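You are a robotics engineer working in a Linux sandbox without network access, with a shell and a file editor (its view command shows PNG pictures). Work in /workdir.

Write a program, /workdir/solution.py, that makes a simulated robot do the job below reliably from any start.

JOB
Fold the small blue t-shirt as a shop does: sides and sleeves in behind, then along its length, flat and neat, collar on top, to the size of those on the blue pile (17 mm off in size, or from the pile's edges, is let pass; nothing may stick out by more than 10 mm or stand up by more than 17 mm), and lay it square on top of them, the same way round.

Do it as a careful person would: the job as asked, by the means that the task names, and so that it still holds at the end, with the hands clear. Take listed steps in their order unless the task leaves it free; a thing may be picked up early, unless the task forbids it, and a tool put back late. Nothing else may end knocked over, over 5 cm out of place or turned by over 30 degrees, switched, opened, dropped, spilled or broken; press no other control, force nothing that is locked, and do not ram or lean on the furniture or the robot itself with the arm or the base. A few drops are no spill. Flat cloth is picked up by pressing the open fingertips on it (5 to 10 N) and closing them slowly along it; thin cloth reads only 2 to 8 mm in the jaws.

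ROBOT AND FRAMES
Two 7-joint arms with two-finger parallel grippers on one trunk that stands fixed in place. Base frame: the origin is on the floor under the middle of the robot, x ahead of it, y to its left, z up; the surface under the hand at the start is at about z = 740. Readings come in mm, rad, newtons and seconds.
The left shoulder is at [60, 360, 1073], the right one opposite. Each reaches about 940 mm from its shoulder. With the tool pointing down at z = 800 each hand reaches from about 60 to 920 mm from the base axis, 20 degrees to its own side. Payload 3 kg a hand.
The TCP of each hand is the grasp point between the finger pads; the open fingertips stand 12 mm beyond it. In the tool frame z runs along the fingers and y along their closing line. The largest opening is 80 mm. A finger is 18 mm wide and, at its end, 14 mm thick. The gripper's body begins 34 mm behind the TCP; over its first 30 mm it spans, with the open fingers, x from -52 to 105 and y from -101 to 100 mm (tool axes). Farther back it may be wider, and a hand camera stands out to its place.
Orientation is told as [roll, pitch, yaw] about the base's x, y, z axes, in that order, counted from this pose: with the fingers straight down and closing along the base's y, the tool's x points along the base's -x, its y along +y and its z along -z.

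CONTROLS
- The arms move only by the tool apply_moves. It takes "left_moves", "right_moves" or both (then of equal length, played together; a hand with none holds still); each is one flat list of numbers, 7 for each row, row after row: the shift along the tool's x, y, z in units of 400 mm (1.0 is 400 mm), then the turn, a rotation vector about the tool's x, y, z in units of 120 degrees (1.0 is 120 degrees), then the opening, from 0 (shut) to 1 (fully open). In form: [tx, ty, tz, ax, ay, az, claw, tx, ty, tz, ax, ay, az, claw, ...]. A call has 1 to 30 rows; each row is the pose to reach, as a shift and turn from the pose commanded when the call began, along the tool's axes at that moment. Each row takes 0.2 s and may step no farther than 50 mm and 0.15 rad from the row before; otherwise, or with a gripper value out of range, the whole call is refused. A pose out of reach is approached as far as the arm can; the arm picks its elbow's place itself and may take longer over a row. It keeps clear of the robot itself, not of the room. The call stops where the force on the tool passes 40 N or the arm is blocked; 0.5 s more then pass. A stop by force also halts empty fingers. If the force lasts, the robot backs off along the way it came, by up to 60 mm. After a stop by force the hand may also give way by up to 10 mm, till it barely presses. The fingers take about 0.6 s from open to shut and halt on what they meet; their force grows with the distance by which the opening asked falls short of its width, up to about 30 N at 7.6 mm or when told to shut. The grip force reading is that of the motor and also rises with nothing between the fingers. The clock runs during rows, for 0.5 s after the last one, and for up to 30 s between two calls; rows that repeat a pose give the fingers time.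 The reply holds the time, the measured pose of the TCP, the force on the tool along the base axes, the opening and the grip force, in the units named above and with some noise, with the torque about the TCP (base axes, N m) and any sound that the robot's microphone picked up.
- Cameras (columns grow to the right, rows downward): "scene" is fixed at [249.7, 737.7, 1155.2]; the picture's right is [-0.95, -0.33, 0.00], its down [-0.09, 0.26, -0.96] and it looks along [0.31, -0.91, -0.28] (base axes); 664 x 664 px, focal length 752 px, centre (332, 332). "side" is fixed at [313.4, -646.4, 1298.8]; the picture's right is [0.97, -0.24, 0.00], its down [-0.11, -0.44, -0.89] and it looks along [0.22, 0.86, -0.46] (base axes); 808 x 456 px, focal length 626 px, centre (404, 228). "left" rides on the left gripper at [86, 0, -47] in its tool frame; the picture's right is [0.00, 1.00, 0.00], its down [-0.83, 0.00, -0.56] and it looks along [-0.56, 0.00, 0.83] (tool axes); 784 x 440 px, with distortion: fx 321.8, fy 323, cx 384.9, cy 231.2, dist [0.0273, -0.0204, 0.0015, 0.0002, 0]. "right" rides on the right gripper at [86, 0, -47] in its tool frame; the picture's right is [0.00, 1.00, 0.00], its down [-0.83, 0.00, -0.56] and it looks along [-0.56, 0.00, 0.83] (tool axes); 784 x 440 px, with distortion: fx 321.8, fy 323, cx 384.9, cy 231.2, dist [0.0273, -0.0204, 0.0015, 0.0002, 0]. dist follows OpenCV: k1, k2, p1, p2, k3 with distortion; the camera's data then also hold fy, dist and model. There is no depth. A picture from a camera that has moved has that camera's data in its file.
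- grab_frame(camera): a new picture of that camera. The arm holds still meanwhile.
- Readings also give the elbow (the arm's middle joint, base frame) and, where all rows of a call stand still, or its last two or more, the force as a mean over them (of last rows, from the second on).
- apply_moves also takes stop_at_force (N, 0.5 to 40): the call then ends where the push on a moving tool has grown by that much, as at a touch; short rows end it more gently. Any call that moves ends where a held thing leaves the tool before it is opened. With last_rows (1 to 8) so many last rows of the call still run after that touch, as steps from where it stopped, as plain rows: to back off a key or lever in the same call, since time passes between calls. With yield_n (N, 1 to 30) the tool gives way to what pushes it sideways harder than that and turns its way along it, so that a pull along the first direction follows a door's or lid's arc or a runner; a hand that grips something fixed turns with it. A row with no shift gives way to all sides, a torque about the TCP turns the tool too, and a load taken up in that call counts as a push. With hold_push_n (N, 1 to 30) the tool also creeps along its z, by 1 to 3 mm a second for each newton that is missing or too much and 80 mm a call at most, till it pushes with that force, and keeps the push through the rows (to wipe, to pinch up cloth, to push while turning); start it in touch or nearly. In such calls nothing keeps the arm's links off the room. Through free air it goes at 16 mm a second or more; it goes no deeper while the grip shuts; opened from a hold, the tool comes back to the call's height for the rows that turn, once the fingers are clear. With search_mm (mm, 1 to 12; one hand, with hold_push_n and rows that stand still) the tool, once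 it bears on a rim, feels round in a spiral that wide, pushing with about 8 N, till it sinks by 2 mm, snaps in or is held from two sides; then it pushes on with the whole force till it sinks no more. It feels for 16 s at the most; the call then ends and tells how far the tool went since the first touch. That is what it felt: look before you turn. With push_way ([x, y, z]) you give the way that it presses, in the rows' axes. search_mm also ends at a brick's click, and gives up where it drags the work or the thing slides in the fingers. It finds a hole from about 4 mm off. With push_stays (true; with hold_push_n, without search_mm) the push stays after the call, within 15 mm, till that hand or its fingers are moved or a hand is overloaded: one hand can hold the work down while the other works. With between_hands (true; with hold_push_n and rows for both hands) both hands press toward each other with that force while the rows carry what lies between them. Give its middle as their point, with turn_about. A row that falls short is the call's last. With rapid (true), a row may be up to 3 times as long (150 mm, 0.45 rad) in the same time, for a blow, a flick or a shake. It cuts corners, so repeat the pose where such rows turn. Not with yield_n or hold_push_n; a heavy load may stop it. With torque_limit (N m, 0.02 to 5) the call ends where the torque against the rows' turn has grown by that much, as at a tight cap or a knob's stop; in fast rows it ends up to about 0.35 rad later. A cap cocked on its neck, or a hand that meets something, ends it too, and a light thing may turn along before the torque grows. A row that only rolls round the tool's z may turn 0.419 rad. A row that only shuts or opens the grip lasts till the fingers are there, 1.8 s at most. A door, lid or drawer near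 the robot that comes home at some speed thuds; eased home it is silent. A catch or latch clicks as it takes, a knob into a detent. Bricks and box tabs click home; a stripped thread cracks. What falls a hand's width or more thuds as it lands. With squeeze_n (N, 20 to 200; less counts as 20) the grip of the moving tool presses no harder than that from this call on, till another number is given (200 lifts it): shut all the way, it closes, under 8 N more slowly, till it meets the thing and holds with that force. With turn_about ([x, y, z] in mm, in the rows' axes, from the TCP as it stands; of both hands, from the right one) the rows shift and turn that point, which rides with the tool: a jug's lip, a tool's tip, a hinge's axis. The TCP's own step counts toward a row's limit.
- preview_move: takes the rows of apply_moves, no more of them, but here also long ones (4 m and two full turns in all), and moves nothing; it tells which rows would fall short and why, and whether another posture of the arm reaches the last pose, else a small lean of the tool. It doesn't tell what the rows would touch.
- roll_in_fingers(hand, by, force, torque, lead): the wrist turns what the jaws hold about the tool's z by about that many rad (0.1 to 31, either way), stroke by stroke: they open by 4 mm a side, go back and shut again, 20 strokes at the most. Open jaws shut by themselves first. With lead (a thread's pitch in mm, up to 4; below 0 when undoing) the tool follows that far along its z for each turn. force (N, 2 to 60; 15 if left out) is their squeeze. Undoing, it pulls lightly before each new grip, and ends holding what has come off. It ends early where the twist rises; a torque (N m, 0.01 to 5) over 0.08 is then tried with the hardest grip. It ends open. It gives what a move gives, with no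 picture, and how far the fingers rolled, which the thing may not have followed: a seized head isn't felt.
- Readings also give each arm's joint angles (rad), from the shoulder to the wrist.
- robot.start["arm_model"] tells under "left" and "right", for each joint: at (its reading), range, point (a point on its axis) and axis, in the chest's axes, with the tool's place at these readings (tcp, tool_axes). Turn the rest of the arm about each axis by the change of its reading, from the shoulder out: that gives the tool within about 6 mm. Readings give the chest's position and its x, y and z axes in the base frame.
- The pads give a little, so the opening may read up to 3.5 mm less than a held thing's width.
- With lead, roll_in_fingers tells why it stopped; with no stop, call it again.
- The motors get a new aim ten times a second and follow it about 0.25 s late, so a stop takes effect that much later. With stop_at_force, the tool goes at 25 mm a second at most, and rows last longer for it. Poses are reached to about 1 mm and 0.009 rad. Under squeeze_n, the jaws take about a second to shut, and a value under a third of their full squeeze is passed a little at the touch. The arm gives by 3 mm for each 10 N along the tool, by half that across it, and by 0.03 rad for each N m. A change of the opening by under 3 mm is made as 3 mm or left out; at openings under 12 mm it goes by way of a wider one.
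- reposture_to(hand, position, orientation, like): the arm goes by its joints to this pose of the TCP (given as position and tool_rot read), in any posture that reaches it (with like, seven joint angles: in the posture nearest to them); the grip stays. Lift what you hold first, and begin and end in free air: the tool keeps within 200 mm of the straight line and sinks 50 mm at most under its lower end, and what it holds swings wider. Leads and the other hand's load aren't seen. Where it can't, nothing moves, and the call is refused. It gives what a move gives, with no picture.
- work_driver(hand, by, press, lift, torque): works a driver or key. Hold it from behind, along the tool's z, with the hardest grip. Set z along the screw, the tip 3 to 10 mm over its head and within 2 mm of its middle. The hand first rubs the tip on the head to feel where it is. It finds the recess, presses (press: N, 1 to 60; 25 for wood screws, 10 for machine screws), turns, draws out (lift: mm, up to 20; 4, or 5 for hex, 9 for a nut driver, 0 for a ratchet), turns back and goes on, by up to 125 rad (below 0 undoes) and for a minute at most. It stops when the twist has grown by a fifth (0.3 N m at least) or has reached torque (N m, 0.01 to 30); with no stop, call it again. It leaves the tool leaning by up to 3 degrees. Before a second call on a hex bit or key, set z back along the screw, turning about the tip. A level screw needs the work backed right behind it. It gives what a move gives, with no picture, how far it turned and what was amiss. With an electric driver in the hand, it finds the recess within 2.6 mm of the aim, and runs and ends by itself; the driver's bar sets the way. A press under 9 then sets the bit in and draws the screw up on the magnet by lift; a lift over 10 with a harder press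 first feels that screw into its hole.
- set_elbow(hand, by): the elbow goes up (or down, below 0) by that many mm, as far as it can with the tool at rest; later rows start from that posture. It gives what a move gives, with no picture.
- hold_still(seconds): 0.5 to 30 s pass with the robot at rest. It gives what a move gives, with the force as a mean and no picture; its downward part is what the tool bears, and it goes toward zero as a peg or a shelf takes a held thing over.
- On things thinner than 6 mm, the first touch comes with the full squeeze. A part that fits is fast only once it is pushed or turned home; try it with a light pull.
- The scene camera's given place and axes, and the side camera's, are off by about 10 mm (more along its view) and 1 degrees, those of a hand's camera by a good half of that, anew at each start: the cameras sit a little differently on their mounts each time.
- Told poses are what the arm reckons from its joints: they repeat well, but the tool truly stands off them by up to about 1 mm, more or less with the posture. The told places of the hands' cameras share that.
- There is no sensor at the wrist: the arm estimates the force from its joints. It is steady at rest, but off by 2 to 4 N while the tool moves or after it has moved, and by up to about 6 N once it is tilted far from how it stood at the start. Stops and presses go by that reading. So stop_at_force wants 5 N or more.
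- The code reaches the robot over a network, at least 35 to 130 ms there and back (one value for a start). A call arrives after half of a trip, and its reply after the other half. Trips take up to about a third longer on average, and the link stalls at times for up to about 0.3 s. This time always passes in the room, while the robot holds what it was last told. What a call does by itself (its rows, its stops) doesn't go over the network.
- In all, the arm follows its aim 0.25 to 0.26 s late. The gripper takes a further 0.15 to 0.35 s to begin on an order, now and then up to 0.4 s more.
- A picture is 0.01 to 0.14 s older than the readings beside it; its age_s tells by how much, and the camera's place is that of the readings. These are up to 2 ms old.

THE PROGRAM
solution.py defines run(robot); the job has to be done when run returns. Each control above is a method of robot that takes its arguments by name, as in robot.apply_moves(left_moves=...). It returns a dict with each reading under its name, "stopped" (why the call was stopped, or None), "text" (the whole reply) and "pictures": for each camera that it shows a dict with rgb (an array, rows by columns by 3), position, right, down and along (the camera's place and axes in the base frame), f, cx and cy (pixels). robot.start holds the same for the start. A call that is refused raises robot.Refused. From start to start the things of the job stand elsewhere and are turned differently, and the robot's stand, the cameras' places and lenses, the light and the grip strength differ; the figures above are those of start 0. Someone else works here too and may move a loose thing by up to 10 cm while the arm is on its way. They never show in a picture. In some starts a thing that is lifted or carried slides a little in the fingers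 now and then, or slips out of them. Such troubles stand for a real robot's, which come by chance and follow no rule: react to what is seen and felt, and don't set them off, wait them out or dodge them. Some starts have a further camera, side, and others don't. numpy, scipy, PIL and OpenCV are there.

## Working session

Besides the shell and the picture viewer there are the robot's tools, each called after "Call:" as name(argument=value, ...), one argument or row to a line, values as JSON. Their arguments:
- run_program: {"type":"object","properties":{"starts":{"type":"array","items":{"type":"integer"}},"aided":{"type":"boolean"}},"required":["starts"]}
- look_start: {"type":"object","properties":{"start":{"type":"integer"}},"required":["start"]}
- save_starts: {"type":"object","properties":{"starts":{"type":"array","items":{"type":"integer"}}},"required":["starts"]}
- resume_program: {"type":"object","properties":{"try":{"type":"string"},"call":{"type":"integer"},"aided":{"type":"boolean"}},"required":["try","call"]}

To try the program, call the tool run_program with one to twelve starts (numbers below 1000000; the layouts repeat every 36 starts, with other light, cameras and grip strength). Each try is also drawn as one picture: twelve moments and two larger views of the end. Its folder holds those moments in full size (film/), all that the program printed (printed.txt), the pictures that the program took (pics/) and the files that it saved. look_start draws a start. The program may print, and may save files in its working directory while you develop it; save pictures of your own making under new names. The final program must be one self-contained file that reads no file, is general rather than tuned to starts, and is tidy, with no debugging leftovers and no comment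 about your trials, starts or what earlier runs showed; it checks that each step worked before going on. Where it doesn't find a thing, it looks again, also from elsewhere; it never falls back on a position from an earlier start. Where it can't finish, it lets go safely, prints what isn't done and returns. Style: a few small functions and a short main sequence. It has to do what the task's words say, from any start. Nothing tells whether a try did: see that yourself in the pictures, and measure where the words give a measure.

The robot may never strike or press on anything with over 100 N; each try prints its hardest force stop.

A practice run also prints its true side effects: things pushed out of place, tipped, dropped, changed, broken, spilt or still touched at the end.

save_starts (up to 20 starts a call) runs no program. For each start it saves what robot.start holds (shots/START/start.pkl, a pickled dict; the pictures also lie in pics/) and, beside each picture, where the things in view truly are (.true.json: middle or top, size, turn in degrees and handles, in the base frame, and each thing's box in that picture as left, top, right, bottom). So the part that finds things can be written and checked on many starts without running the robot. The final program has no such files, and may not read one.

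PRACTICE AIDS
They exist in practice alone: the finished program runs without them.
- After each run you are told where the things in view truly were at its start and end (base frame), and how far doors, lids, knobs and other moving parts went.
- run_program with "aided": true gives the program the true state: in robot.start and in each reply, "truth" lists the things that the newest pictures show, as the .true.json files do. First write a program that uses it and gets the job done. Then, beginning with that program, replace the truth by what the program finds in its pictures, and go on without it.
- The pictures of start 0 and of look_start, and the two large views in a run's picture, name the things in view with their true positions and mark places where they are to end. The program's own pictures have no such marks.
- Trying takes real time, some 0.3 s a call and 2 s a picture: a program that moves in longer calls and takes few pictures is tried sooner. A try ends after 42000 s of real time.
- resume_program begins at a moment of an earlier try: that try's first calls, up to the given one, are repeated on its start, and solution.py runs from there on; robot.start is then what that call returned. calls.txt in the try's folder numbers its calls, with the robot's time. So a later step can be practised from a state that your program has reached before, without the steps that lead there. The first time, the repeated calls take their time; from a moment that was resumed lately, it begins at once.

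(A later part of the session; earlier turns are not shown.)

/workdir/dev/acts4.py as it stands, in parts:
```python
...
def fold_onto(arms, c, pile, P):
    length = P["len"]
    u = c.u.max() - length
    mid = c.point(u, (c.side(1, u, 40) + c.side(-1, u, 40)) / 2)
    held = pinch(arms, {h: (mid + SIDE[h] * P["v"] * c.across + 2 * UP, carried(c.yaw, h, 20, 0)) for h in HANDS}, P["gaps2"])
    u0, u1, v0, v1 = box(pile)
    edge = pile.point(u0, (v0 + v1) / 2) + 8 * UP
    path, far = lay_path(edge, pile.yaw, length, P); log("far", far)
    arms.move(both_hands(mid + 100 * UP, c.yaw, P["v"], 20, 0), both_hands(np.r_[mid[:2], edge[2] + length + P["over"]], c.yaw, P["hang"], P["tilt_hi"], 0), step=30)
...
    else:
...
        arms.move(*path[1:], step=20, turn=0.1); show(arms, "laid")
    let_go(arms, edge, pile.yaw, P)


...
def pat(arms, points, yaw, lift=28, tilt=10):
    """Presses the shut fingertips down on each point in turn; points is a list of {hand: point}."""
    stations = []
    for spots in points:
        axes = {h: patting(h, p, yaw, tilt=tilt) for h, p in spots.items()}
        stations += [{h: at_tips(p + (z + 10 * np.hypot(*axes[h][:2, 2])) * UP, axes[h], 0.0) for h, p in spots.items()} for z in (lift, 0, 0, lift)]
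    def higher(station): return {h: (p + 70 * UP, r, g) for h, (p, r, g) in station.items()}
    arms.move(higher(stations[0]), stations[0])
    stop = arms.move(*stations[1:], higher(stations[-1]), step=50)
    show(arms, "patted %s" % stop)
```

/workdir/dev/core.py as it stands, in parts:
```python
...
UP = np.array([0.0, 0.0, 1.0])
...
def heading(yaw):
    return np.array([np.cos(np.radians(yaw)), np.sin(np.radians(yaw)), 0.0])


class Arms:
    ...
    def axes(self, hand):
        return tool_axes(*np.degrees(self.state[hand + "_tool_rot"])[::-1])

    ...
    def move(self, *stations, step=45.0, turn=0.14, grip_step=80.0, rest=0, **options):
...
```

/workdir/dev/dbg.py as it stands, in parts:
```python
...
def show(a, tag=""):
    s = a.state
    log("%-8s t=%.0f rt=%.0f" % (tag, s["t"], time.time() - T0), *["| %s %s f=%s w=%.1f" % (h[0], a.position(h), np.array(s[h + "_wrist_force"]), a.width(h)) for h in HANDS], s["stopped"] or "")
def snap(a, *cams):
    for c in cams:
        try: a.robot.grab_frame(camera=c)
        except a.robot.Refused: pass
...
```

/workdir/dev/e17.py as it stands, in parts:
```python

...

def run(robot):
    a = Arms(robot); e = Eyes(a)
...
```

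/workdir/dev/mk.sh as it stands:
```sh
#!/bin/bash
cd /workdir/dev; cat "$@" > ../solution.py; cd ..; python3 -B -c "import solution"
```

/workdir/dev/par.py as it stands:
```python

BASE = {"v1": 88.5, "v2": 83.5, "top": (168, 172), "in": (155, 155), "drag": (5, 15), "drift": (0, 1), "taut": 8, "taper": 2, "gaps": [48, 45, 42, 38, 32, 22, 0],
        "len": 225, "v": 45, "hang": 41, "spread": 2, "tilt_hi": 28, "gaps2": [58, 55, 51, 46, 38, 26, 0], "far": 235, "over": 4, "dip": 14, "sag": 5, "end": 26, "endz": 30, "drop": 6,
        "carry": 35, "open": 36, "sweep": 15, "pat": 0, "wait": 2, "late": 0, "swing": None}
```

Call:
run_program(
  starts=[1,6,8,14,16,18,39,45,49,53,55,36],
  aided=true,
)

```text
start 1: the program ran to its end; ended at 184 s after 95 calls; force stops 0; side effects: none; picture: runs/018_start1/film.png
truly, at the start (base frame, mm): small blue t-shirt middle [524.0, 143.0, 742.0], its own corners (two of the hem, then the upper outer ends) [[298.0, 317.0, 742.0], [287.0, -16.0, 742.0], [630.0, -113.0, 743.0], [647.0, 391.0, 743.0]], the middle of its top edge [727.0, 136.0, 742.0], 100% lying open; price card middle [682.0, -320.0, 769.0], turned -90.0 degrees; card holder middle [684.0, -320.0, 760.0], turned -90.0 degrees; folded blue t-shirt middle [473.0, -349.0, 771.0], turned -120.0 degrees; folded blue t-shirt middle [482.0, -346.0, 750.0], turned -122.0 degrees
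truly, at the end (base frame, mm): small blue t-shirt middle [466.0, -342.0, 794.0], its own corners (two of the hem, then the upper outer ends) [[523.0, -366.0, 794.0], [530.0, -413.0, 788.0], [528.0, -340.0, 808.0], [497.0, -402.0, 792.0]], the middle of its top edge [566.0, -391.0, 783.0], 29% lying open; folded blue t-shirt middle [473.0, -349.0, 771.0], turned -120.0 degrees; folded blue t-shirt middle [482.0, -346.0, 750.0], turned -122.0 degrees; price card middle [682.0, -320.0, 769.0], turned -90.0 degrees; card holder middle [684.0, -320.0, 760.0], turned -90.0 degrees

start 6: the program ran to its end; ended at 199 s after 97 calls; force stops 0; side effects: none; picture: runs/018_start6/film.png
truly, at the start (base frame, mm): small blue t-shirt middle [515.0, -31.0, 742.0], its own corners (two of the hem, then the upper outer ends) [[276.0, 125.0, 742.0], [291.0, -207.0, 742.0], [641.0, -277.0, 743.0], [618.0, 227.0, 743.0]], the middle of its top edge [718.0, -21.0, 742.0], 100% lying open; price card middle [682.0, -420.0, 769.0], turned -90.0 degrees; card holder middle [684.0, -420.0, 760.0], turned -90.0 degrees
truly, at the end (base frame, mm): small blue t-shirt middle [373.0, -425.0, 792.0], its own corners (two of the hem, then the upper outer ends) [[463.0, -401.0, 792.0], [463.0, -458.0, 791.0], [430.0, -384.0, 796.0], [422.0, -459.0, 795.0]], the middle of its top edge [485.0, -412.0, 783.0], 29% lying open; folded blue t-shirt middle [386.0, -425.0, 771.0], turned -87.0 degrees; folded blue t-shirt middle [397.0, -419.0, 750.0], turned -89.0 degrees; price card middle [682.0, -420.0, 769.0], turned -90.0 degrees; card holder middle [684.0, -420.0, 760.0], turned -90.0 degrees

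start 8: the program crashed; ended at 154 s after 82 calls; force stops 0; side effects: none; picture: runs/018_start8/film.png
truly, at the start (base frame, mm): small blue t-shirt middle [525.0, 53.0, 742.0], its own corners (two of the hem, then the upper outer ends) [[292.0, 218.0, 742.0], [295.0, -115.0, 742.0], [642.0, -198.0, 743.0], [638.0, 307.0, 743.0]], the middle of its top edge [728.0, 55.0, 742.0], 100% lying open; price card middle [682.0, -420.0, 769.0], turned -90.0 degrees; card holder middle [684.0, -420.0, 760.0], turned -90.0 degrees; folded blue t-shirt middle [472.0, -475.0, 771.0], turned -75.0 degrees; folded blue t-shirt middle [482.0, -463.0, 750.0], turned -77.0 degrees
truly, at the end (base frame, mm): small blue t-shirt middle [461.0, -478.0, 797.0], its own corners (two of the hem, then the upper outer ends) [[538.0, -418.0, 793.0], [554.0, -485.0, 792.0], [486.0, -423.0, 799.0], [517.0, -489.0, 802.0]], the middle of its top edge [570.0, -458.0, 783.0], 27% lying open; folded blue t-shirt middle [472.0, -475.0, 771.0], turned -75.0 degrees; folded blue t-shirt middle [482.0, -463.0, 750.0], turned -77.0 degrees; price card middle [682.0, -420.0, 769.0], turned -90.0 degrees; card holder middle [684.0, -420.0, 760.0], turned -90.0 degrees
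solution.py:452: RuntimeWarning: invalid value encountered in sqrt
  stations += [{h: at_tips(p + (z + 10 * np.sqrt(1 - axes[h][2, 2] ** 2)) * UP, axes[h], 0.0) for h, p in spots.items()} for z in (lift, 0, 0, lift)]
Traceback (most recent call last):
  File "solution.py", line 482, in run
    pat(a, [{"right": m + u * pile.along + v * pile.across + (22 if -30 < u < 70 else 19) * UP} for u, v in ring], pile.yaw, lift=34, tilt=0)
    ~~~^^^^^^^^^^^^^^^^^^^^^^^^^^^^^^^^^^^^^^^^^^^^^^^^^^^^^^^^^^^^^^^^^^^^^^^^^^^^^^^^^^^^^^^^^^^^^^^^^^^^^^^^^^^^^^^^^^^^^^^^^^^^^^^^^^^^^^
  File "solution.py", line 454, in pat
    arms.move(higher(stations[0]), stations[0])
    ~~~~~~~~~^^^^^^^^^^^^^^^^^^^^^^^^^^^^^^^^^^
  File "solution.py", line 67, in move
    self.state = self.robot.apply_moves(**{h + "_moves": self.rows(h, part[h]) for h in part}, **options)
                 ~~~~~~~~~~~~~~~~~~~~~~^^^^^^^^^^^^^^^^^^^^^^^^^^^^^^^^^^^^^^^^^^^^^^^^^^^^^^^^^^^^^^^^^^
Refused: NaN is not a number from -3.75 to 3.75

start 14: the program ran to its end; ended at 176 s after 93 calls; force stops 0; side effects: none; picture: runs/018_start14/film.png
truly, at the start (base frame, mm): small blue t-shirt middle [577.0, -82.0, 742.0], its own corners (two of the hem, then the upper outer ends) [[338.0, 72.0, 742.0], [354.0, -260.0, 742.0], [704.0, -329.0, 743.0], [679.0, 175.0, 743.0]], the middle of its top edge [780.0, -72.0, 742.0], 100% lying open; folded blue t-shirt middle [497.0, -461.0, 771.0], turned -107.0 degrees; folded blue t-shirt middle [507.0, -460.0, 750.0], turned -109.0 degrees; price card middle [732.0, -470.0, 769.0], turned -90.0 degrees; card holder middle [734.0, -470.0, 760.0], turned -90.0 degrees
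truly, at the end (base frame, mm): small blue t-shirt middle [485.0, -449.0, 795.0], its own corners (two of the hem, then the upper outer ends) [[554.0, -465.0, 789.0], [553.0, -483.0, 788.0], [541.0, -417.0, 799.0], [513.0, -473.0, 789.0]], the middle of its top edge [568.0, -479.0, 783.0], 27% lying open; folded blue t-shirt middle [497.0, -461.0, 771.0], turned -107.0 degrees; folded blue t-shirt middle [507.0, -460.0, 750.0], turned -109.0 degrees; price card middle [732.0, -470.0, 769.0], turned -90.0 degrees; card holder middle [734.0, -470.0, 760.0], turned -90.0 degrees

start 16: the program ran to its end; ended at 184 s after 97 calls; force stops 0; side effects: none; picture: runs/018_start16/film.png
truly, at the start (base frame, mm): small blue t-shirt middle [490.0, -21.0, 742.0], its own corners (two of the hem, then the upper outer ends) [[243.0, 121.0, 742.0], [277.0, -211.0, 742.0], [630.0, -260.0, 743.0], [578.0, 241.0, 742.0]], the middle of its top edge [692.0, 0.0, 742.0], 100% lying open; folded blue t-shirt middle [491.0, -398.0, 771.0], turned -61.0 degrees; folded blue t-shirt middle [497.0, -393.0, 750.0], turned -64.0 degrees; price card middle [682.0, -420.0, 769.0], turned -90.0 degrees; card holder middle [684.0, -420.0, 760.0], turned -90.0 degrees
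truly, at the end (base frame, mm): small blue t-shirt middle [480.0, -399.0, 793.0], its own corners (two of the hem, then the upper outer ends) [[546.0, -320.0, 786.0], [584.0, -385.0, 786.0], [493.0, -336.0, 796.0], [518.0, -396.0, 788.0]], the middle of its top edge [579.0, -341.0, 783.0], 28% lying open; folded blue t-shirt middle [491.0, -398.0, 771.0], turned -61.0 degrees; folded blue t-shirt middle [497.0, -393.0, 750.0], turned -64.0 degrees; price card middle [682.0, -420.0, 769.0], turned -90.0 degrees; card holder middle [684.0, -420.0, 760.0], turned -90.0 degrees

start 18: the program ran to its end; ended at 176 s after 95 calls; force stops 0; side effects: none; picture: runs/018_start18/film.png
truly, at the start (base frame, mm): small blue t-shirt middle [556.0, 42.0, 742.0], its own corners (two of the hem, then the upper outer ends) [[300.0, 167.0, 742.0], [356.0, -161.0, 742.0], [712.0, -187.0, 743.0], [627.0, 310.0, 743.0]], the middle of its top edge [756.0, 77.0, 742.0], 100% lying open; price card middle [682.0, -370.0, 769.0], turned -90.0 degrees; folded blue t-shirt middle [458.0, -326.0, 771.0], turned -105.0 degrees; card holder middle [684.0, -370.0, 760.0], turned -90.0 degrees; folded blue t-shirt middle [468.0, -326.0, 750.0], turned -108.0 degrees
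truly, at the end (base frame, mm): small blue t-shirt middle [449.0, -322.0, 793.0], its own corners (two of the hem, then the upper outer ends) [[558.0, -309.0, 786.0], [507.0, -374.0, 789.0], [515.0, -295.0, 801.0], [488.0, -357.0, 794.0]], the middle of its top edge [560.0, -347.0, 783.0], 29% lying open; folded blue t-shirt middle [458.0, -326.0, 771.0], turned -105.0 degrees; folded blue t-shirt middle [468.0, -326.0, 750.0], turned -108.0 degrees; price card middle [682.0, -370.0, 769.0], turned -90.0 degrees; card holder middle [684.0, -370.0, 760.0], turned -90.0 degrees

start 39: the program ran to its end; ended at 180 s after 97 calls; force stops 0; side effects: none; picture: runs/018_start39/film.png
truly, at the start (base frame, mm): small blue t-shirt middle [521.0, 35.0, 742.0], its own corners (two of the hem, then the upper outer ends) [[293.0, 206.0, 742.0], [286.0, -127.0, 742.0], [631.0, -220.0, 743.0], [641.0, 285.0, 743.0]], the middle of its top edge [724.0, 31.0, 742.0], 100% lying open; folded blue t-shirt middle [412.0, -348.0, 771.0], turned -110.0 degrees; folded blue t-shirt middle [421.0, -345.0, 750.0], turned -112.0 degrees; price card middle [682.0, -370.0, 769.0], turned -90.0 degrees; card holder middle [684.0, -370.0, 760.0], turned -90.0 degrees
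truly, at the end (base frame, mm): small blue t-shirt middle [397.0, -345.0, 793.0], its own corners (two of the hem, then the upper outer ends) [[491.0, -341.0, 789.0], [471.0, -431.0, 786.0], [456.0, -328.0, 796.0], [446.0, -352.0, 789.0]], the middle of its top edge [506.0, -388.0, 783.0], 29% lying open; folded blue t-shirt middle [412.0, -348.0, 771.0], turned -110.0 degrees; folded blue t-shirt middle [421.0, -345.0, 750.0], turned -112.0 degrees; price card middle [682.0, -370.0, 769.0], turned -90.0 degrees; card holder middle [684.0, -370.0, 760.0], turned -90.0 degrees

start 45: the program ran to its end; ended at 190 s after 93 calls; force stops 0; side effects: none; picture: runs/018_start45/film.png
truly, at the start (base frame, mm): small blue t-shirt middle [593.0, -65.0, 742.0], its own corners (two of the hem, then the upper outer ends) [[338.0, 62.0, 742.0], [391.0, -266.0, 742.0], [745.0, -295.0, 742.0], [666.0, 202.0, 742.0]], the middle of its top edge [793.0, -33.0, 742.0], 100% lying open; folded blue t-shirt middle [494.0, -485.0, 771.0], turned -80.0 degrees; folded blue t-shirt middle [505.0, -473.0, 750.0], turned -83.0 degrees; price card middle [732.0, -470.0, 769.0], turned -90.0 degrees; card holder middle [734.0, -470.0, 760.0], turned -90.0 degrees
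truly, at the end (base frame, mm): small blue t-shirt middle [483.0, -483.0, 793.0], its own corners (two of the hem, then the upper outer ends) [[575.0, -422.0, 787.0], [587.0, -509.0, 790.0], [523.0, -452.0, 803.0], [527.0, -491.0, 789.0]], the middle of its top edge [594.0, -466.0, 783.0], 28% lying open; folded blue t-shirt middle [494.0, -485.0, 771.0], turned -80.0 degrees; folded blue t-shirt middle [505.0, -473.0, 750.0], turned -83.0 degrees; price card middle [732.0, -470.0, 769.0], turned -90.0 degrees; card holder middle [734.0, -470.0, 760.0], turned -90.0 degrees

start 49: the program ran to its end; ended at 184 s after 95 calls; force stops 0; side effects: none; picture: runs/018_start49/film.png
truly, at the start (base frame, mm): small blue t-shirt middle [550.0, 53.0, 742.0], its own corners (two of the hem, then the upper outer ends) [[278.0, 140.0, 742.0], [381.0, -177.0, 742.0], [737.0, -152.0, 743.0], [581.0, 328.0, 743.0]], the middle of its top edge [743.0, 116.0, 742.0], 100% lying open; folded blue t-shirt middle [385.0, -404.0, 771.0], turned -91.0 degrees; price card middle [682.0, -420.0, 769.0], turned -90.0 degrees; folded blue t-shirt middle [395.0, -402.0, 750.0], turned -94.0 degrees; card holder middle [684.0, -420.0, 760.0], turned -90.0 degrees
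truly, at the end (base frame, mm): small blue t-shirt middle [370.0, -405.0, 793.0], its own corners (two of the hem, then the upper outer ends) [[465.0, -350.0, 785.0], [469.0, -441.0, 790.0], [414.0, -357.0, 797.0], [410.0, -408.0, 786.0]], the middle of its top edge [485.0, -405.0, 783.0], 28% lying open; folded blue t-shirt middle [385.0, -404.0, 771.0], turned -91.0 degrees; folded blue t-shirt middle [395.0, -402.0, 750.0], turned -94.0 degrees; price card middle [682.0, -420.0, 769.0], turned -90.0 degrees; card holder middle [684.0, -420.0, 760.0], turned -90.0 degrees

start 53: the program ran to its end; ended at 184 s after 95 calls; force stops 0; side effects: none; picture: runs/018_start53/film.png
truly, at the start (base frame, mm): small blue t-shirt middle [537.0, 48.0, 742.0], its own corners (two of the hem, then the upper outer ends) [[275.0, 160.0, 742.0], [347.0, -165.0, 742.0], [703.0, -174.0, 743.0], [595.0, 319.0, 743.0]], the middle of its top edge [735.0, 91.0, 742.0], 100% lying open; price card middle [682.0, -420.0, 769.0], turned -90.0 degrees; card holder middle [684.0, -420.0, 760.0], turned -90.0 degrees; folded blue t-shirt middle [424.0, -377.0, 771.0], turned -68.0 degrees; folded blue t-shirt middle [432.0, -370.0, 750.0], turned -71.0 degrees
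truly, at the end (base frame, mm): small blue t-shirt middle [409.0, -381.0, 793.0], its own corners (two of the hem, then the upper outer ends) [[490.0, -314.0, 786.0], [516.0, -376.0, 787.0], [423.0, -317.0, 801.0], [452.0, -373.0, 788.0]], the middle of its top edge [510.0, -334.0, 783.0], 28% lying open; folded blue t-shirt middle [424.0, -377.0, 771.0], turned -68.0 degrees; folded blue t-shirt middle [432.0, -370.0, 750.0], turned -71.0 degrees; price card middle [682.0, -420.0, 769.0], turned -90.0 degrees; card holder middle [684.0, -420.0, 760.0], turned -90.0 degrees

start 55: the program ran to its end; ended at 183 s after 93 calls; force stops 0; side effects: none; picture: runs/018_start55/film.png
truly, at the start (base frame, mm): small blue t-shirt middle [555.0, -32.0, 742.0], its own corners (two of the hem, then the upper outer ends) [[313.0, 119.0, 742.0], [335.0, -213.0, 742.0], [686.0, -276.0, 743.0], [653.0, 228.0, 743.0]], the middle of its top edge [758.0, -18.0, 742.0], 100% lying open; price card middle [682.0, -420.0, 769.0], turned -90.0 degrees; card holder middle [684.0, -420.0, 760.0], turned -90.0 degrees; folded blue t-shirt middle [424.0, -451.0, 771.0], turned -114.0 degrees; folded blue t-shirt middle [433.0, -446.0, 750.0], turned -116.0 degrees
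truly, at the end (base frame, mm): small blue t-shirt middle [415.0, -449.0, 793.0], its own corners (two of the hem, then the upper outer ends) [[522.0, -452.0, 786.0], [484.0, -522.0, 788.0], [495.0, -495.0, 788.0], [442.0, -479.0, 787.0]], the middle of its top edge [521.0, -489.0, 783.0], 30% lying open; folded blue t-shirt middle [424.0, -451.0, 771.0], turned -114.0 degrees; folded blue t-shirt middle [433.0, -446.0, 750.0], turned -116.0 degrees; price card middle [682.0, -420.0, 769.0], turned -90.0 degrees; card holder middle [684.0, -420.0, 760.0], turned -90.0 degrees

start 36: the program ran to its end; ended at 192 s after 96 calls; force stops 0; side effects: none; picture: runs/018_start36/film.png
truly, at the start (base frame, mm): small blue t-shirt middle [561.0, 7.0, 742.0], its own corners (two of the hem, then the upper outer ends) [[288.0, 90.0, 742.0], [395.0, -225.0, 742.0], [751.0, -195.0, 743.0], [588.0, 283.0, 743.0]], the middle of its top edge [753.0, 72.0, 742.0], 100% lying open; folded blue t-shirt middle [422.0, -412.0, 771.0], turned -66.0 degrees; folded blue t-shirt middle [430.0, -406.0, 750.0], turned -69.0 degrees; price card middle [682.0, -420.0, 769.0], turned -90.0 degrees; card holder middle [684.0, -420.0, 760.0], turned -90.0 degrees
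truly, at the end (base frame, mm): small blue t-shirt middle [410.0, -417.0, 792.0], its own corners (two of the hem, then the upper outer ends) [[489.0, -348.0, 786.0], [536.0, -470.0, 792.0], [425.0, -353.0, 796.0], [464.0, -432.0, 787.0]], the middle of its top edge [511.0, -366.0, 783.0], 30% lying open; folded blue t-shirt middle [422.0, -413.0, 771.0], turned -66.0 degrees; folded blue t-shirt middle [430.0, -406.0, 750.0], turned -69.0 degrees; price card middle [682.0, -420.0, 769.0], turned -90.0 degrees; card holder middle [684.0, -420.0, 760.0], turned -90.0 degrees
```

```bash
cd /workdir/dev; python3 sil.py 018 h2; grep "SHORT\|Trace" ../runs/018*/log.txt | cut -c9-190 | head -12; grep -h "^far [0-9]" ../runs/018*/log.txt | tr '\n' ' '
```

```text
018/1 h2 strip 80 92 L 91 91 95 98 100 R 82 89 94 97 98 near -110 -117 -113 far 117 117 top 40/33 53,7 82,-30 44,32 48,-37 v=45, hang=45, tilt_hi=28
018/6 h2 strip 80 88 L 87 90 96 103 99 R 87 91 95 99 100 near -118 -118 -116 far 112 116 top 33/26 81,19 77,-38 49,38 36,-36 v=45, hang=45, tilt_hi=28
018/14 h2 strip 83 86 L 89 92 97 102 99 R 86 86 88 88 85 near -114 -117 -112 far 114 107 top 47/35 56,11 60,-6 30,54 18,-8 v=45, hang=45, tilt_hi=28
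018/16 h2 strip 83 88 L 89 92 93 97 96 R 87 87 91 93 92 near -113 -116 -112 far 118 119 top 36/30 85,39 86,-36 31,51 23,-13 v=45, hang=45, tilt_hi=28
018/18 h2 strip 84 86 L 88 92 98 103 101 R 86 89 93 98 97 near -110 -117 -115 far 118 119 top 36/28 92,42 60,-34 47,45 37,-22 v=45, hang=45, tilt_hi=28
018/36 h2 strip 87 87 L 93 93 97 100 98 R 87 97 103 106 94 near -113 -118 -114 far 113 115 top 38/27 89,30 82,-100 29,52 32,-36 v=52, hang=52, tilt_hi=24
018/39 h2 strip 86 88 L 91 89 91 91 85 R 91 95 100 107 104 near -116 -118 -114 far 117 114 top 38/28 74,35 85,-57 36,35 35,9 v=52, hang=52, tilt_hi=24
018/45 h2 strip 89 84 L 92 90 94 100 98 R 87 90 94 95 93 near -111 -117 -113 far 116 118 top 38/32 92,45 88,-43 35,25 32,-14 v=52, hang=52, tilt_hi=24
018/49 h2 strip 87 86 L 89 86 89 93 91 R 93 95 98 101 99 near -116 -120 -117 far 112 116 top 36/30 82,53 86,-38 31,47 27,-4 v=52, hang=52, tilt_hi=24
018/53 h2 strip 88 88 L 91 92 97 101 97 R 89 89 91 92 91 near -115 -118 -115 far 111 113 top 34/26 87,32 87,-35 24,55 29,-8 v=52, hang=52, tilt_hi=24
018/55 h2 strip 84 83 L 92 92 96 99 94 R 83 95 105 110 102 near -112 -118 -114 far 116 121 top 37/27 92,37 85,-42 84,-13 29,-19 v=52, hang=52, tilt_hi=24
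018_start36/log.txt:SHORT 6 [] [0.45, 0.92, 0.06, 1.07, -0.05, 1.16, 0.83] [0.08, -0.21, 0.58, 2.73, 0.21, 0.6, 0.16]
018_start53/log.txt:SHORT 6 [] [0.44, 0.79, 0.05, 1.29, -0.04, 1.07, 0.7] [0.63, -0.15, 0.18, 2.7, 0.05, 0.59, 0.57]
far 235 far 171 far 235 far 235 far 235 far 235 far 235 far 235 far 235 far 223 far 235 far 235 
```

View /workdir/dev/m.png

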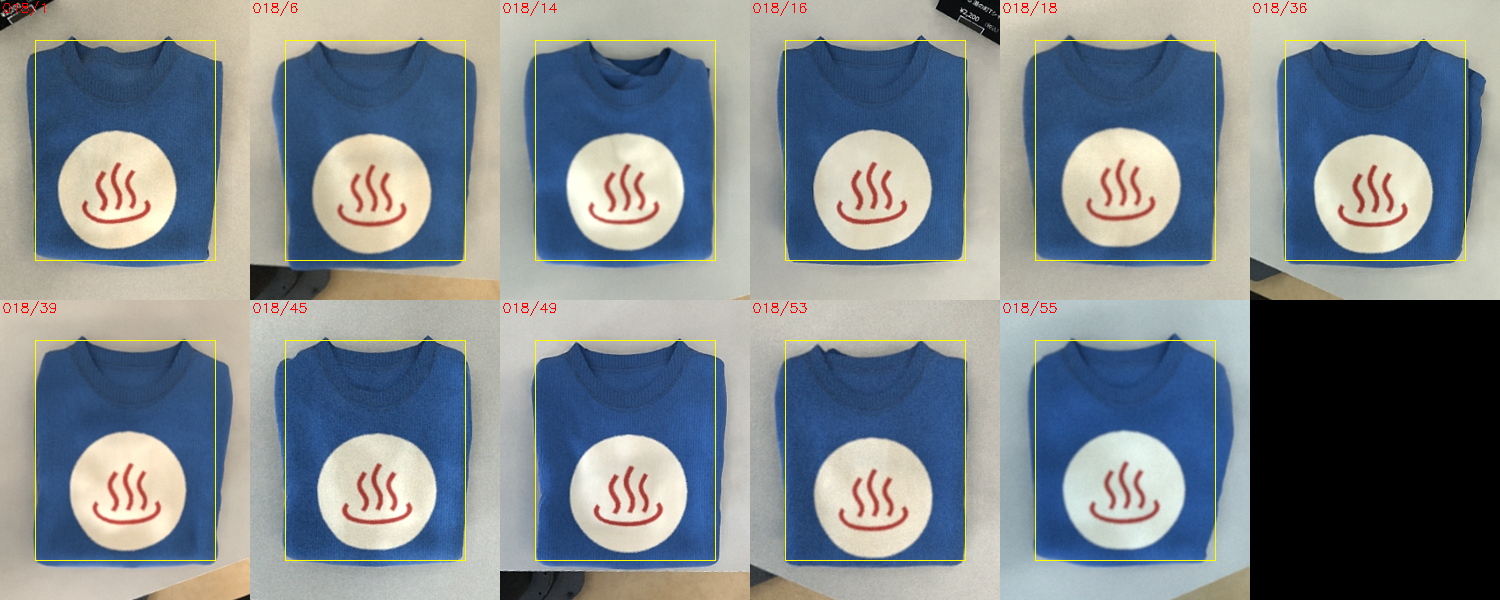

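```bash
cd /workdir/dev; grep -h "OWN two" ../runs/018*/log.txt | sed -E 's/box.*top/top/; s/OWN two hem,sleeve//' | head -6; python3 - <<'EOF'
s=open('acts4.py').read()
s=s.replace("10 * np.sqrt(1 - axes[h][2, 2] ** 2)","10 * np.hypot(*axes[h][:2, 2])")
s=s.replace('''    arms.move(path[0], step=P["carry"], turn=0.14, rest=P["wait"]); show(arms, "over"); snap(arms, "scene")
    arms.move(*path[1:], step=20, turn=0.1); show(arms, "laid")
''','''    if P["swing"]:
        def shifted(du, dz): return {h: (p + du * heading(pile.yaw) + dz * UP, r, g) for h, (p, r, g) in path[0].items()}
        arms.move(shifted(*P["swing"][0]), step=P["carry"], turn=0.14, rest=5); show(arms, "over")
        arms.move(*[shifted(*x) for x in P["swing"][1:]], step=140, rapid=True); show(arms, "swung"); snap(arms, "scene")
        arms.move(*path[2:], step=20, turn=0.1); show(arms, "laid")
    else:
        arms.move(path[0], step=P["carry"], turn=0.14, rest=P["wait"]); show(arms, "over"); snap(arms, "scene")
        arms.move(*path[1:], step=20, turn=0.1); show(arms, "laid")
''')
open('acts4.py','w').write(s)
s=open('e17.py').read()
i=s.index("VARY"); j=s.index("def run")
s=s[:i]+'''VARY = [dict(v=45, hang=45), dict(v=41, hang=39), dict(v=45, hang=45, swing=[(-120, 10), (-70, 10), (-20, 10), (0, -10), (0, -45)]),
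        dict(v=45, hang=45, swing=[(-130, 15), (-90, 15), (-10, 10), (0, -45)])]

'''+s[j:]
open('e17.py','w').write(s)
s=open('par.py').read()
s=s.replace('"v1": 91, "v2": 87.5','"v1": 88.5, "v2": 83.5').replace('"taper": 6','"taper": 2').replace('"late": 0','"late": 0, "swing": None').replace('(164, 170)','(168, 172)').replace('"end": 25','"end": 26').replace('"len": 226','"len": 225')
open('par.py','w').write(s)
EOF
./mk.sh core.py dbg.py acts4.py par.py e17.py
```

```text
 (-281, 8) (-280, -21) (67, 41) (45, -64) top 763.0 mid z 748.0
 (-277, 11) (-284, -16) (57, 64) (61, -70) top 762.0 mid z 747.0
 (-280, 16) (-280, -36) (65, 51) (49, -55) top 762.0 mid z 747.0
 (-279, 18) (-277, -14) (69, 56) (51, -56) top 760.0 mid z 747.0
 (-283, 19) (-281, -28) (54, 61) (44, -53) top 760.0 mid z 747.0
 (-280, 24) (-280, -29) (66, 51) (49, -49) top 761.0 mid z 747.0
```

Call:
run_program(
  starts=[0,3,8,17,19,37,42,46,54,55,86,122],
  aided=true,
)

```text
start 0: the program ran to its end; ended at 193 s after 96 calls; force stops 0; side effects: none; picture: runs/019_start0/film.png
truly, at the start (base frame, mm): small blue t-shirt middle [561.0, 7.0, 742.0], its own corners (two of the hem, then the upper outer ends) [[288.0, 90.0, 742.0], [395.0, -225.0, 742.0], [751.0, -195.0, 743.0], [588.0, 283.0, 743.0]], the middle of its top edge [753.0, 72.0, 742.0], 100% lying open; price card middle [682.0, -420.0, 769.0], turned -90.0 degrees; card holder middle [684.0, -420.0, 760.0], turned -90.0 degrees; folded blue t-shirt middle [422.0, -412.0, 771.0], turned -66.0 degrees; folded blue t-shirt middle [430.0, -406.0, 750.0], turned -69.0 degrees
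truly, at the end (base frame, mm): small blue t-shirt middle [413.0, -413.0, 794.0], its own corners (two of the hem, then the upper outer ends) [[489.0, -350.0, 786.0], [488.0, -405.0, 789.0], [431.0, -348.0, 796.0], [456.0, -421.0, 793.0]], the middle of its top edge [519.0, -366.0, 783.0], 28% lying open; folded blue t-shirt middle [422.0, -412.0, 771.0], turned -66.0 degrees; folded blue t-shirt middle [430.0, -406.0, 750.0], turned -69.0 degrees; price card middle [682.0, -420.0, 769.0], turned -90.0 degrees; card holder middle [684.0, -420.0, 760.0], turned -90.0 degrees

start 3: the program ran to its end; ended at 178 s after 95 calls; force stops 0; side effects: none; picture: runs/019_start3/film.png
truly, at the start (base frame, mm): small blue t-shirt middle [521.0, 35.0, 742.0], its own corners (two of the hem, then the upper outer ends) [[293.0, 206.0, 742.0], [286.0, -127.0, 742.0], [631.0, -220.0, 743.0], [641.0, 285.0, 743.0]], the middle of its top edge [724.0, 31.0, 742.0], 100% lying open; folded blue t-shirt middle [412.0, -348.0, 771.0], turned -110.0 degrees; folded blue t-shirt middle [421.0, -345.0, 750.0], turned -112.0 degrees; price card middle [682.0, -370.0, 769.0], turned -90.0 degrees; card holder middle [684.0, -370.0, 760.0], turned -90.0 degrees
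truly, at the end (base frame, mm): small blue t-shirt middle [398.0, -345.0, 793.0], its own corners (two of the hem, then the upper outer ends) [[499.0, -354.0, 786.0], [480.0, -440.0, 786.0], [451.0, -333.0, 799.0], [436.0, -351.0, 791.0]], the middle of its top edge [505.0, -385.0, 784.0], 29% lying open; folded blue t-shirt middle [412.0, -348.0, 771.0], turned -110.0 degrees; folded blue t-shirt middle [421.0, -345.0, 750.0], turned -112.0 degrees; price card middle [682.0, -370.0, 769.0], turned -90.0 degrees; card holder middle [684.0, -370.0, 760.0], turned -90.0 degrees

start 8: the program ran to its end; ended at 186 s after 95 calls; force stops 0; side effects: none; picture: runs/019_start8/film.png
truly, at the start (base frame, mm): small blue t-shirt middle [525.0, 53.0, 742.0], its own corners (two of the hem, then the upper outer ends) [[292.0, 218.0, 742.0], [295.0, -115.0, 742.0], [642.0, -198.0, 743.0], [638.0, 307.0, 743.0]], the middle of its top edge [728.0, 55.0, 742.0], 100% lying open; price card middle [682.0, -420.0, 769.0], turned -90.0 degrees; card holder middle [684.0, -420.0, 760.0], turned -90.0 degrees; folded blue t-shirt middle [472.0, -475.0, 771.0], turned -75.0 degrees; folded blue t-shirt middle [482.0, -463.0, 750.0], turned -77.0 degrees
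truly, at the end (base frame, mm): small blue t-shirt middle [462.0, -478.0, 793.0], its own corners (two of the hem, then the upper outer ends) [[545.0, -447.0, 788.0], [569.0, -497.0, 789.0], [488.0, -421.0, 796.0], [498.0, -470.0, 787.0]], the middle of its top edge [567.0, -440.0, 785.0], 28% lying open; folded blue t-shirt middle [472.0, -475.0, 771.0], turned -75.0 degrees; folded blue t-shirt middle [482.0, -463.0, 750.0], turned -77.0 degrees; price card middle [682.0, -420.0, 769.0], turned -90.0 degrees; card holder middle [684.0, -420.0, 760.0], turned -90.0 degrees

start 17: the program ran to its end; ended at 189 s after 95 calls; force stops 0; side effects: none; picture: runs/019_start17/film.png
truly, at the start (base frame, mm): small blue t-shirt middle [537.0, 48.0, 742.0], its own corners (two of the hem, then the upper outer ends) [[275.0, 160.0, 742.0], [347.0, -165.0, 742.0], [703.0, -174.0, 743.0], [595.0, 319.0, 743.0]], the middle of its top edge [735.0, 91.0, 742.0], 100% lying open; price card middle [682.0, -420.0, 769.0], turned -90.0 degrees; card holder middle [684.0, -420.0, 760.0], turned -90.0 degrees; folded blue t-shirt middle [424.0, -377.0, 771.0], turned -68.0 degrees; folded blue t-shirt middle [432.0, -370.0, 750.0], turned -71.0 degrees
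truly, at the end (base frame, mm): small blue t-shirt middle [414.0, -384.0, 793.0], its own corners (two of the hem, then the upper outer ends) [[493.0, -331.0, 792.0], [534.0, -393.0, 786.0], [428.0, -318.0, 795.0], [449.0, -391.0, 789.0]], the middle of its top edge [519.0, -340.0, 783.0], 28% lying open; folded blue t-shirt middle [424.0, -377.0, 771.0], turned -68.0 degrees; folded blue t-shirt middle [432.0, -370.0, 750.0], turned -71.0 degrees; price card middle [682.0, -420.0, 769.0], turned -90.0 degrees; card holder middle [684.0, -420.0, 760.0], turned -90.0 degrees

start 19: the program ran to its end; ended at 185 s after 95 calls; force stops 0; side effects: none; picture: runs/019_start19/film.png
truly, at the start (base frame, mm): small blue t-shirt middle [555.0, -31.0, 742.0], its own corners (two of the hem, then the upper outer ends) [[313.0, 119.0, 742.0], [335.0, -213.0, 742.0], [686.0, -275.0, 743.0], [653.0, 228.0, 743.0]], the middle of its top edge [758.0, -18.0, 742.0], 100% lying open; price card middle [682.0, -420.0, 769.0], turned -90.0 degrees; card holder middle [684.0, -420.0, 760.0], turned -90.0 degrees; folded blue t-shirt middle [424.0, -451.0, 771.0], turned -114.0 degrees; folded blue t-shirt middle [433.0, -446.0, 750.0], turned -116.0 degrees
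truly, at the end (base frame, mm): small blue t-shirt middle [412.0, -445.0, 794.0], its own corners (two of the hem, then the upper outer ends) [[513.0, -458.0, 787.0], [487.0, -496.0, 790.0], [467.0, -417.0, 795.0], [456.0, -464.0, 795.0]], the middle of its top edge [515.0, -497.0, 783.0], 29% lying open; folded blue t-shirt middle [424.0, -451.0, 771.0], turned -114.0 degrees; folded blue t-shirt middle [433.0, -446.0, 750.0], turned -116.0 degrees; price card middle [682.0, -420.0, 769.0], turned -90.0 degrees; card holder middle [684.0, -420.0, 760.0], turned -90.0 degrees

start 37: the program ran to its end; ended at 187 s after 93 calls; force stops 0; side effects: none; picture: runs/019_start37/film.png
truly, at the start (base frame, mm): small blue t-shirt middle [524.0, 143.0, 742.0], its own corners (two of the hem, then the upper outer ends) [[298.0, 317.0, 742.0], [287.0, -16.0, 742.0], [630.0, -113.0, 743.0], [647.0, 391.0, 743.0]], the middle of its top edge [727.0, 136.0, 742.0], 100% lying open; price card middle [682.0, -320.0, 769.0], turned -90.0 degrees; card holder middle [684.0, -320.0, 760.0], turned -90.0 degrees; folded blue t-shirt middle [473.0, -349.0, 771.0], turned -120.0 degrees; folded blue t-shirt middle [482.0, -346.0, 750.0], turned -122.0 degrees
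truly, at the end (base frame, mm): small blue t-shirt middle [459.0, -344.0, 794.0], its own corners (two of the hem, then the upper outer ends) [[523.0, -381.0, 798.0], [528.0, -424.0, 790.0], [518.0, -313.0, 797.0], [503.0, -365.0, 788.0]], the middle of its top edge [549.0, -406.0, 783.0], 28% lying open; folded blue t-shirt middle [473.0, -349.0, 771.0], turned -120.0 degrees; folded blue t-shirt middle [482.0, -346.0, 750.0], turned -122.0 degrees; price card middle [682.0, -320.0, 769.0], turned -90.0 degrees; card holder middle [684.0, -320.0, 760.0], turned -90.0 degrees

start 42: the program ran to its end; ended at 191 s after 97 calls; force stops 0; side effects: none; picture: runs/019_start42/film.png
truly, at the start (base frame, mm): small blue t-shirt middle [515.0, -31.0, 742.0], its own corners (two of the hem, then the upper outer ends) [[276.0, 125.0, 742.0], [291.0, -207.0, 742.0], [641.0, -277.0, 743.0], [618.0, 227.0, 743.0]], the middle of its top edge [718.0, -21.0, 742.0], 100% lying open; price card middle [682.0, -420.0, 769.0], turned -90.0 degrees; card holder middle [684.0, -420.0, 760.0], turned -90.0 degrees; folded blue t-shirt middle [386.0, -425.0, 771.0], turned -87.0 degrees; folded blue t-shirt middle [397.0, -419.0, 750.0], turned -89.0 degrees
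truly, at the end (base frame, mm): small blue t-shirt middle [374.0, -425.0, 793.0], its own corners (two of the hem, then the upper outer ends) [[463.0, -404.0, 788.0], [483.0, -500.0, 786.0], [399.0, -362.0, 797.0], [420.0, -446.0, 787.0]], the middle of its top edge [488.0, -412.0, 783.0], 28% lying open; folded blue t-shirt middle [386.0, -425.0, 771.0], turned -87.0 degrees; folded blue t-shirt middle [397.0, -419.0, 750.0], turned -89.0 degrees; price card middle [682.0, -420.0, 769.0], turned -90.0 degrees; card holder middle [684.0, -420.0, 760.0], turned -90.0 degrees

start 46: the program ran to its end; ended at 171 s after 95 calls; force stops 0; side effects: none; picture: runs/019_start46/film.png
truly, at the start (base frame, mm): small blue t-shirt middle [538.0, 20.0, 742.0], its own corners (two of the hem, then the upper outer ends) [[267.0, 111.0, 742.0], [366.0, -208.0, 742.0], [722.0, -187.0, 743.0], [573.0, 295.0, 743.0]], the middle of its top edge [732.0, 80.0, 742.0], 100% lying open; folded blue t-shirt middle [407.0, -341.0, 771.0], turned -87.0 degrees; folded blue t-shirt middle [418.0, -335.0, 750.0], turned -90.0 degrees; price card middle [682.0, -420.0, 769.0], turned -90.0 degrees; card holder middle [684.0, -420.0, 760.0], turned -90.0 degrees
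truly, at the end (base frame, mm): small blue t-shirt middle [530.0, 43.0, 747.0], its own corners (two of the hem, then the upper outer ends) [[319.0, -10.0, 742.0], [323.0, -37.0, 741.0], [613.0, 125.0, 748.0], [653.0, 12.0, 741.0]], the middle of its top edge [715.0, 100.0, 742.0], 49% lying open; folded blue t-shirt middle [407.0, -341.0, 771.0], turned -87.0 degrees; folded blue t-shirt middle [418.0, -335.0, 750.0], turned -90.0 degrees; price card middle [682.0, -420.0, 769.0], turned -90.0 degrees; card holder middle [684.0, -420.0, 760.0], turned -90.0 degrees

start 54: the program ran to its end; ended at 182 s after 95 calls; force stops 0; side effects: none; picture: runs/019_start54/film.png
truly, at the start (base frame, mm): small blue t-shirt middle [556.0, 42.0, 742.0], its own corners (two of the hem, then the upper outer ends) [[300.0, 167.0, 742.0], [356.0, -161.0, 742.0], [712.0, -187.0, 743.0], [627.0, 310.0, 743.0]], the middle of its top edge [756.0, 77.0, 742.0], 100% lying open; folded blue t-shirt middle [458.0, -326.0, 771.0], turned -105.0 degrees; price card middle [682.0, -370.0, 769.0], turned -90.0 degrees; folded blue t-shirt middle [468.0, -326.0, 750.0], turned -108.0 degrees; card holder middle [684.0, -370.0, 760.0], turned -90.0 degrees
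truly, at the end (base frame, mm): small blue t-shirt middle [455.0, -320.0, 795.0], its own corners (two of the hem, then the upper outer ends) [[543.0, -322.0, 797.0], [523.0, -359.0, 790.0], [513.0, -302.0, 803.0], [492.0, -343.0, 790.0]], the middle of its top edge [569.0, -358.0, 781.0], 29% lying open; folded blue t-shirt middle [458.0, -326.0, 771.0], turned -105.0 degrees; folded blue t-shirt middle [468.0, -326.0, 750.0], turned -108.0 degrees; price card middle [682.0, -370.0, 769.0], turned -90.0 degrees; card holder middle [684.0, -370.0, 760.0], turned -90.0 degrees

start 55: the program ran to its end; ended at 188 s after 93 calls; force stops 0; side effects: none; picture: runs/019_start55/film.png
truly, at the start (base frame, mm): small blue t-shirt middle [555.0, -32.0, 742.0], its own corners (two of the hem, then the upper outer ends) [[313.0, 119.0, 742.0], [335.0, -213.0, 742.0], [686.0, -276.0, 743.0], [653.0, 228.0, 743.0]], the middle of its top edge [758.0, -18.0, 742.0], 100% lying open; price card middle [682.0, -420.0, 769.0], turned -90.0 degrees; card holder middle [684.0, -420.0, 760.0], turned -90.0 degrees; folded blue t-shirt middle [424.0, -451.0, 771.0], turned -114.0 degrees; folded blue t-shirt middle [433.0, -446.0, 750.0], turned -116.0 degrees
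truly, at the end (base frame, mm): small blue t-shirt middle [413.0, -444.0, 794.0], its own corners (two of the hem, then the upper outer ends) [[509.0, -458.0, 790.0], [490.0, -499.0, 796.0], [469.0, -416.0, 799.0], [461.0, -449.0, 786.0]], the middle of its top edge [514.0, -497.0, 783.0], 29% lying open; folded blue t-shirt middle [424.0, -451.0, 771.0], turned -114.0 degrees; folded blue t-shirt middle [433.0, -446.0, 750.0], turned -116.0 degrees; price card middle [682.0, -420.0, 769.0], turned -90.0 degrees; card holder middle [684.0, -420.0, 760.0], turned -90.0 degrees

start 86: the program ran to its end; ended at 191 s after 94 calls; force stops 0; side effects: none; picture: runs/019_start86/film.png
truly, at the start (base frame, mm): small blue t-shirt middle [577.0, -83.0, 742.0], its own corners (two of the hem, then the upper outer ends) [[338.0, 72.0, 742.0], [354.0, -260.0, 742.0], [704.0, -329.0, 743.0], [679.0, 175.0, 743.0]], the middle of its top edge [780.0, -73.0, 742.0], 100% lying open; folded blue t-shirt middle [497.0, -461.0, 771.0], turned -107.0 degrees; folded blue t-shirt middle [507.0, -460.0, 750.0], turned -109.0 degrees; price card middle [732.0, -470.0, 769.0], turned -90.0 degrees
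truly, at the end (base frame, mm): small blue t-shirt middle [482.0, -456.0, 793.0], its own corners (two of the hem, then the upper outer ends) [[602.0, -441.0, 785.0], [527.0, -488.0, 783.0], [538.0, -434.0, 796.0], [527.0, -492.0, 798.0]], the middle of its top edge [585.0, -503.0, 783.0], 29% lying open; folded blue t-shirt middle [497.0, -461.0, 771.0], turned -107.0 degrees; folded blue t-shirt middle [507.0, -460.0, 750.0], turned -109.0 degrees; price card middle [732.0, -470.0, 769.0], turned -90.0 degrees; card holder middle [734.0, -470.0, 760.0], turned -90.0 degrees

start 122: the program ran to its end; ended at 188 s after 94 calls; force stops 0; side effects: none; picture: runs/019_start122/film.png
truly, at the start (base frame, mm): small blue t-shirt middle [577.0, -82.0, 742.0], its own corners (two of the hem, then the upper outer ends) [[338.0, 72.0, 742.0], [354.0, -260.0, 742.0], [704.0, -329.0, 743.0], [679.0, 175.0, 743.0]], the middle of its top edge [780.0, -72.0, 742.0], 100% lying open; folded blue t-shirt middle [497.0, -461.0, 771.0], turned -107.0 degrees; folded blue t-shirt middle [507.0, -460.0, 750.0], turned -109.0 degrees; price card middle [732.0, -470.0, 769.0], turned -90.0 degrees
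truly, at the end (base frame, mm): small blue t-shirt middle [482.0, -456.0, 794.0], its own corners (two of the hem, then the upper outer ends) [[570.0, -452.0, 786.0], [565.0, -495.0, 786.0], [538.0, -420.0, 797.0], [510.0, -465.0, 792.0]], the middle of its top edge [576.0, -475.0, 783.0], 27% lying open; folded blue t-shirt middle [497.0, -461.0, 771.0], turned -107.0 degrees; folded blue t-shirt middle [507.0, -460.0, 750.0], turned -109.0 degrees; price card middle [732.0, -470.0, 769.0], turned -90.0 degrees; card holder middle [734.0, -470.0, 760.0], turned -90.0 degrees
```

```bash
cd /workdir/dev; python3 sil.py 019 h2 | cut -c1-150; grep "SHORT\|Trace" ../runs/019*/log.txt | grep -v "SHORT [67] \[\]" | cut -c9-190 | head -12; grep -h "OWN two" ../runs/019*/log.txt | sed -E 's/box.*top/top/; s/OWN two hem,sleeve//; s/\([-0-9]*, //g; s/ mid.*//' | tr '\n' ';'
```

```text
019/0 h2 strip 82 85 L 91 91 92 96 93 R 83 84 87 89 94 near -107 -112 -111 far 121 121 top 39/31 87,27 63,-23 35,53 28,-24 v=45, hang=45
019/3 h2 strip 88 88 L 90 86 88 90 85 R 93 98 103 107 102 near -111 -116 -115 far 115 111 top 38/33 84,23 94,-64 32,27 23,5 v=45, hang=45
019/8 h2 strip 88 91 L 90 90 92 93 92 R 87 90 91 92 91 near -108 -115 -109 far 114 118 top 38/31 78,7 88,-48 30,47 27,-3 v=45, hang=45
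019/17 h2 strip 83 88 L 86 86 87 91 88 R 92 91 95 97 100 near -111 -117 -111 far 117 117 top 36/31 82,16 96,-58 27,53 18,-23 v=45, hang=45
019/19 h2 strip 89 86 L 92 91 92 94 91 R 86 91 93 95 95 near -110 -117 -112 far 118 114 top 39/32 87,26 78,-19 29,47 37,-1 v=45, hang=45
019/37 h2 strip 87 87 L 88 85 85 84 81 R 89 92 96 100 95 near -113 -118 -116 far 114 107 top 37/28 61,-4 87,-38 23,53 36,0 v=41, hang=39
019/42 h2 strip 85 88 L 89 88 88 89 84 R 87 93 94 97 97 near -111 -115 -108 far 119 119 top 36/29 79,17 94,-80 17,63 34,-22 v=41, hang=39
019/46 h2 strip 83 88 L 76 85 86 86 83 R 81 84 86 87 86 near -101 -107 -103 far 111 107 top  -70,335 -68,308 231,454 265,339 v=41, hang=39
019/54 h2 strip 87 89 L 91 92 94 95 92 R 87 89 93 98 98 near -104 -112 -106 far 126 125 top 39/31 81,25 71,-16 47,37 37,-8 v=41, hang=39
019/55 h2 strip 85 88 L 90 89 89 92 90 R 90 93 96 97 96 near -114 -118 -112 far 117 115 top 37/31 83,27 82,-18 29,49 35,16 v=41, hang=39
019/86 h2 strip 86 88 L 91 90 95 98 96 R 90 95 101 104 97 near -110 -121 -120 far 114 106 top 37/30 97,45 37,-20 34,35 38,-24 v=45, hang=45, swing=[(-
019/122 h2 strip 83 86 L 89 86 87 88 84 R 90 90 93 91 84 near -114 -117 -110 far 114 109 top 47/33 67,27 73,-16 27,50 12,-1 v=45, hang=45, swing=[(-13
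019_start17/log.txt:SHORT 6 ['the left forearm leant on something, up to 26 N', 'hardest press of base, trunk or arm so far: 31 N'] [-0.52, -0.27, 0.92, 2.45, 0.94, 0.78, -1.61] [0.4
019_start46/log.txt:SHORT 14 ['stops so far: 1', 'stopped in row 3 (left hand): the arm was blocked (arm near the other arm); the commanded pose is now the measured one'] [0.02, 0.54
019_start55/log.txt:SHORT 8 [] [0.26, 0.06, -0.46, 2.13, 0.04, 0.96, -0.23] [-0.58, -0.34, 0.01, 2.72, 0.64, 0.96, -2.16]
 17) -15) 57) -43) top 765.0; 21) -20) 59) -62) top 761.0; 11) -38) 61) -65) top 762.0; 23) -22) 61) -50) top 761.0; 19) -27) 52) -58) top 764.0; 20) -26) 64) -64) top 761.0; 24) -31) 61) -64) top 763.0; 5) -22) 50) -69) top 762.0; 27) -24) 18) -55) top 765.0; 20) -24) 62) -58) top 761.0; 22) -30) 51) -57) top 760.0; 21) -23) 60) -57) top 761.0;
```

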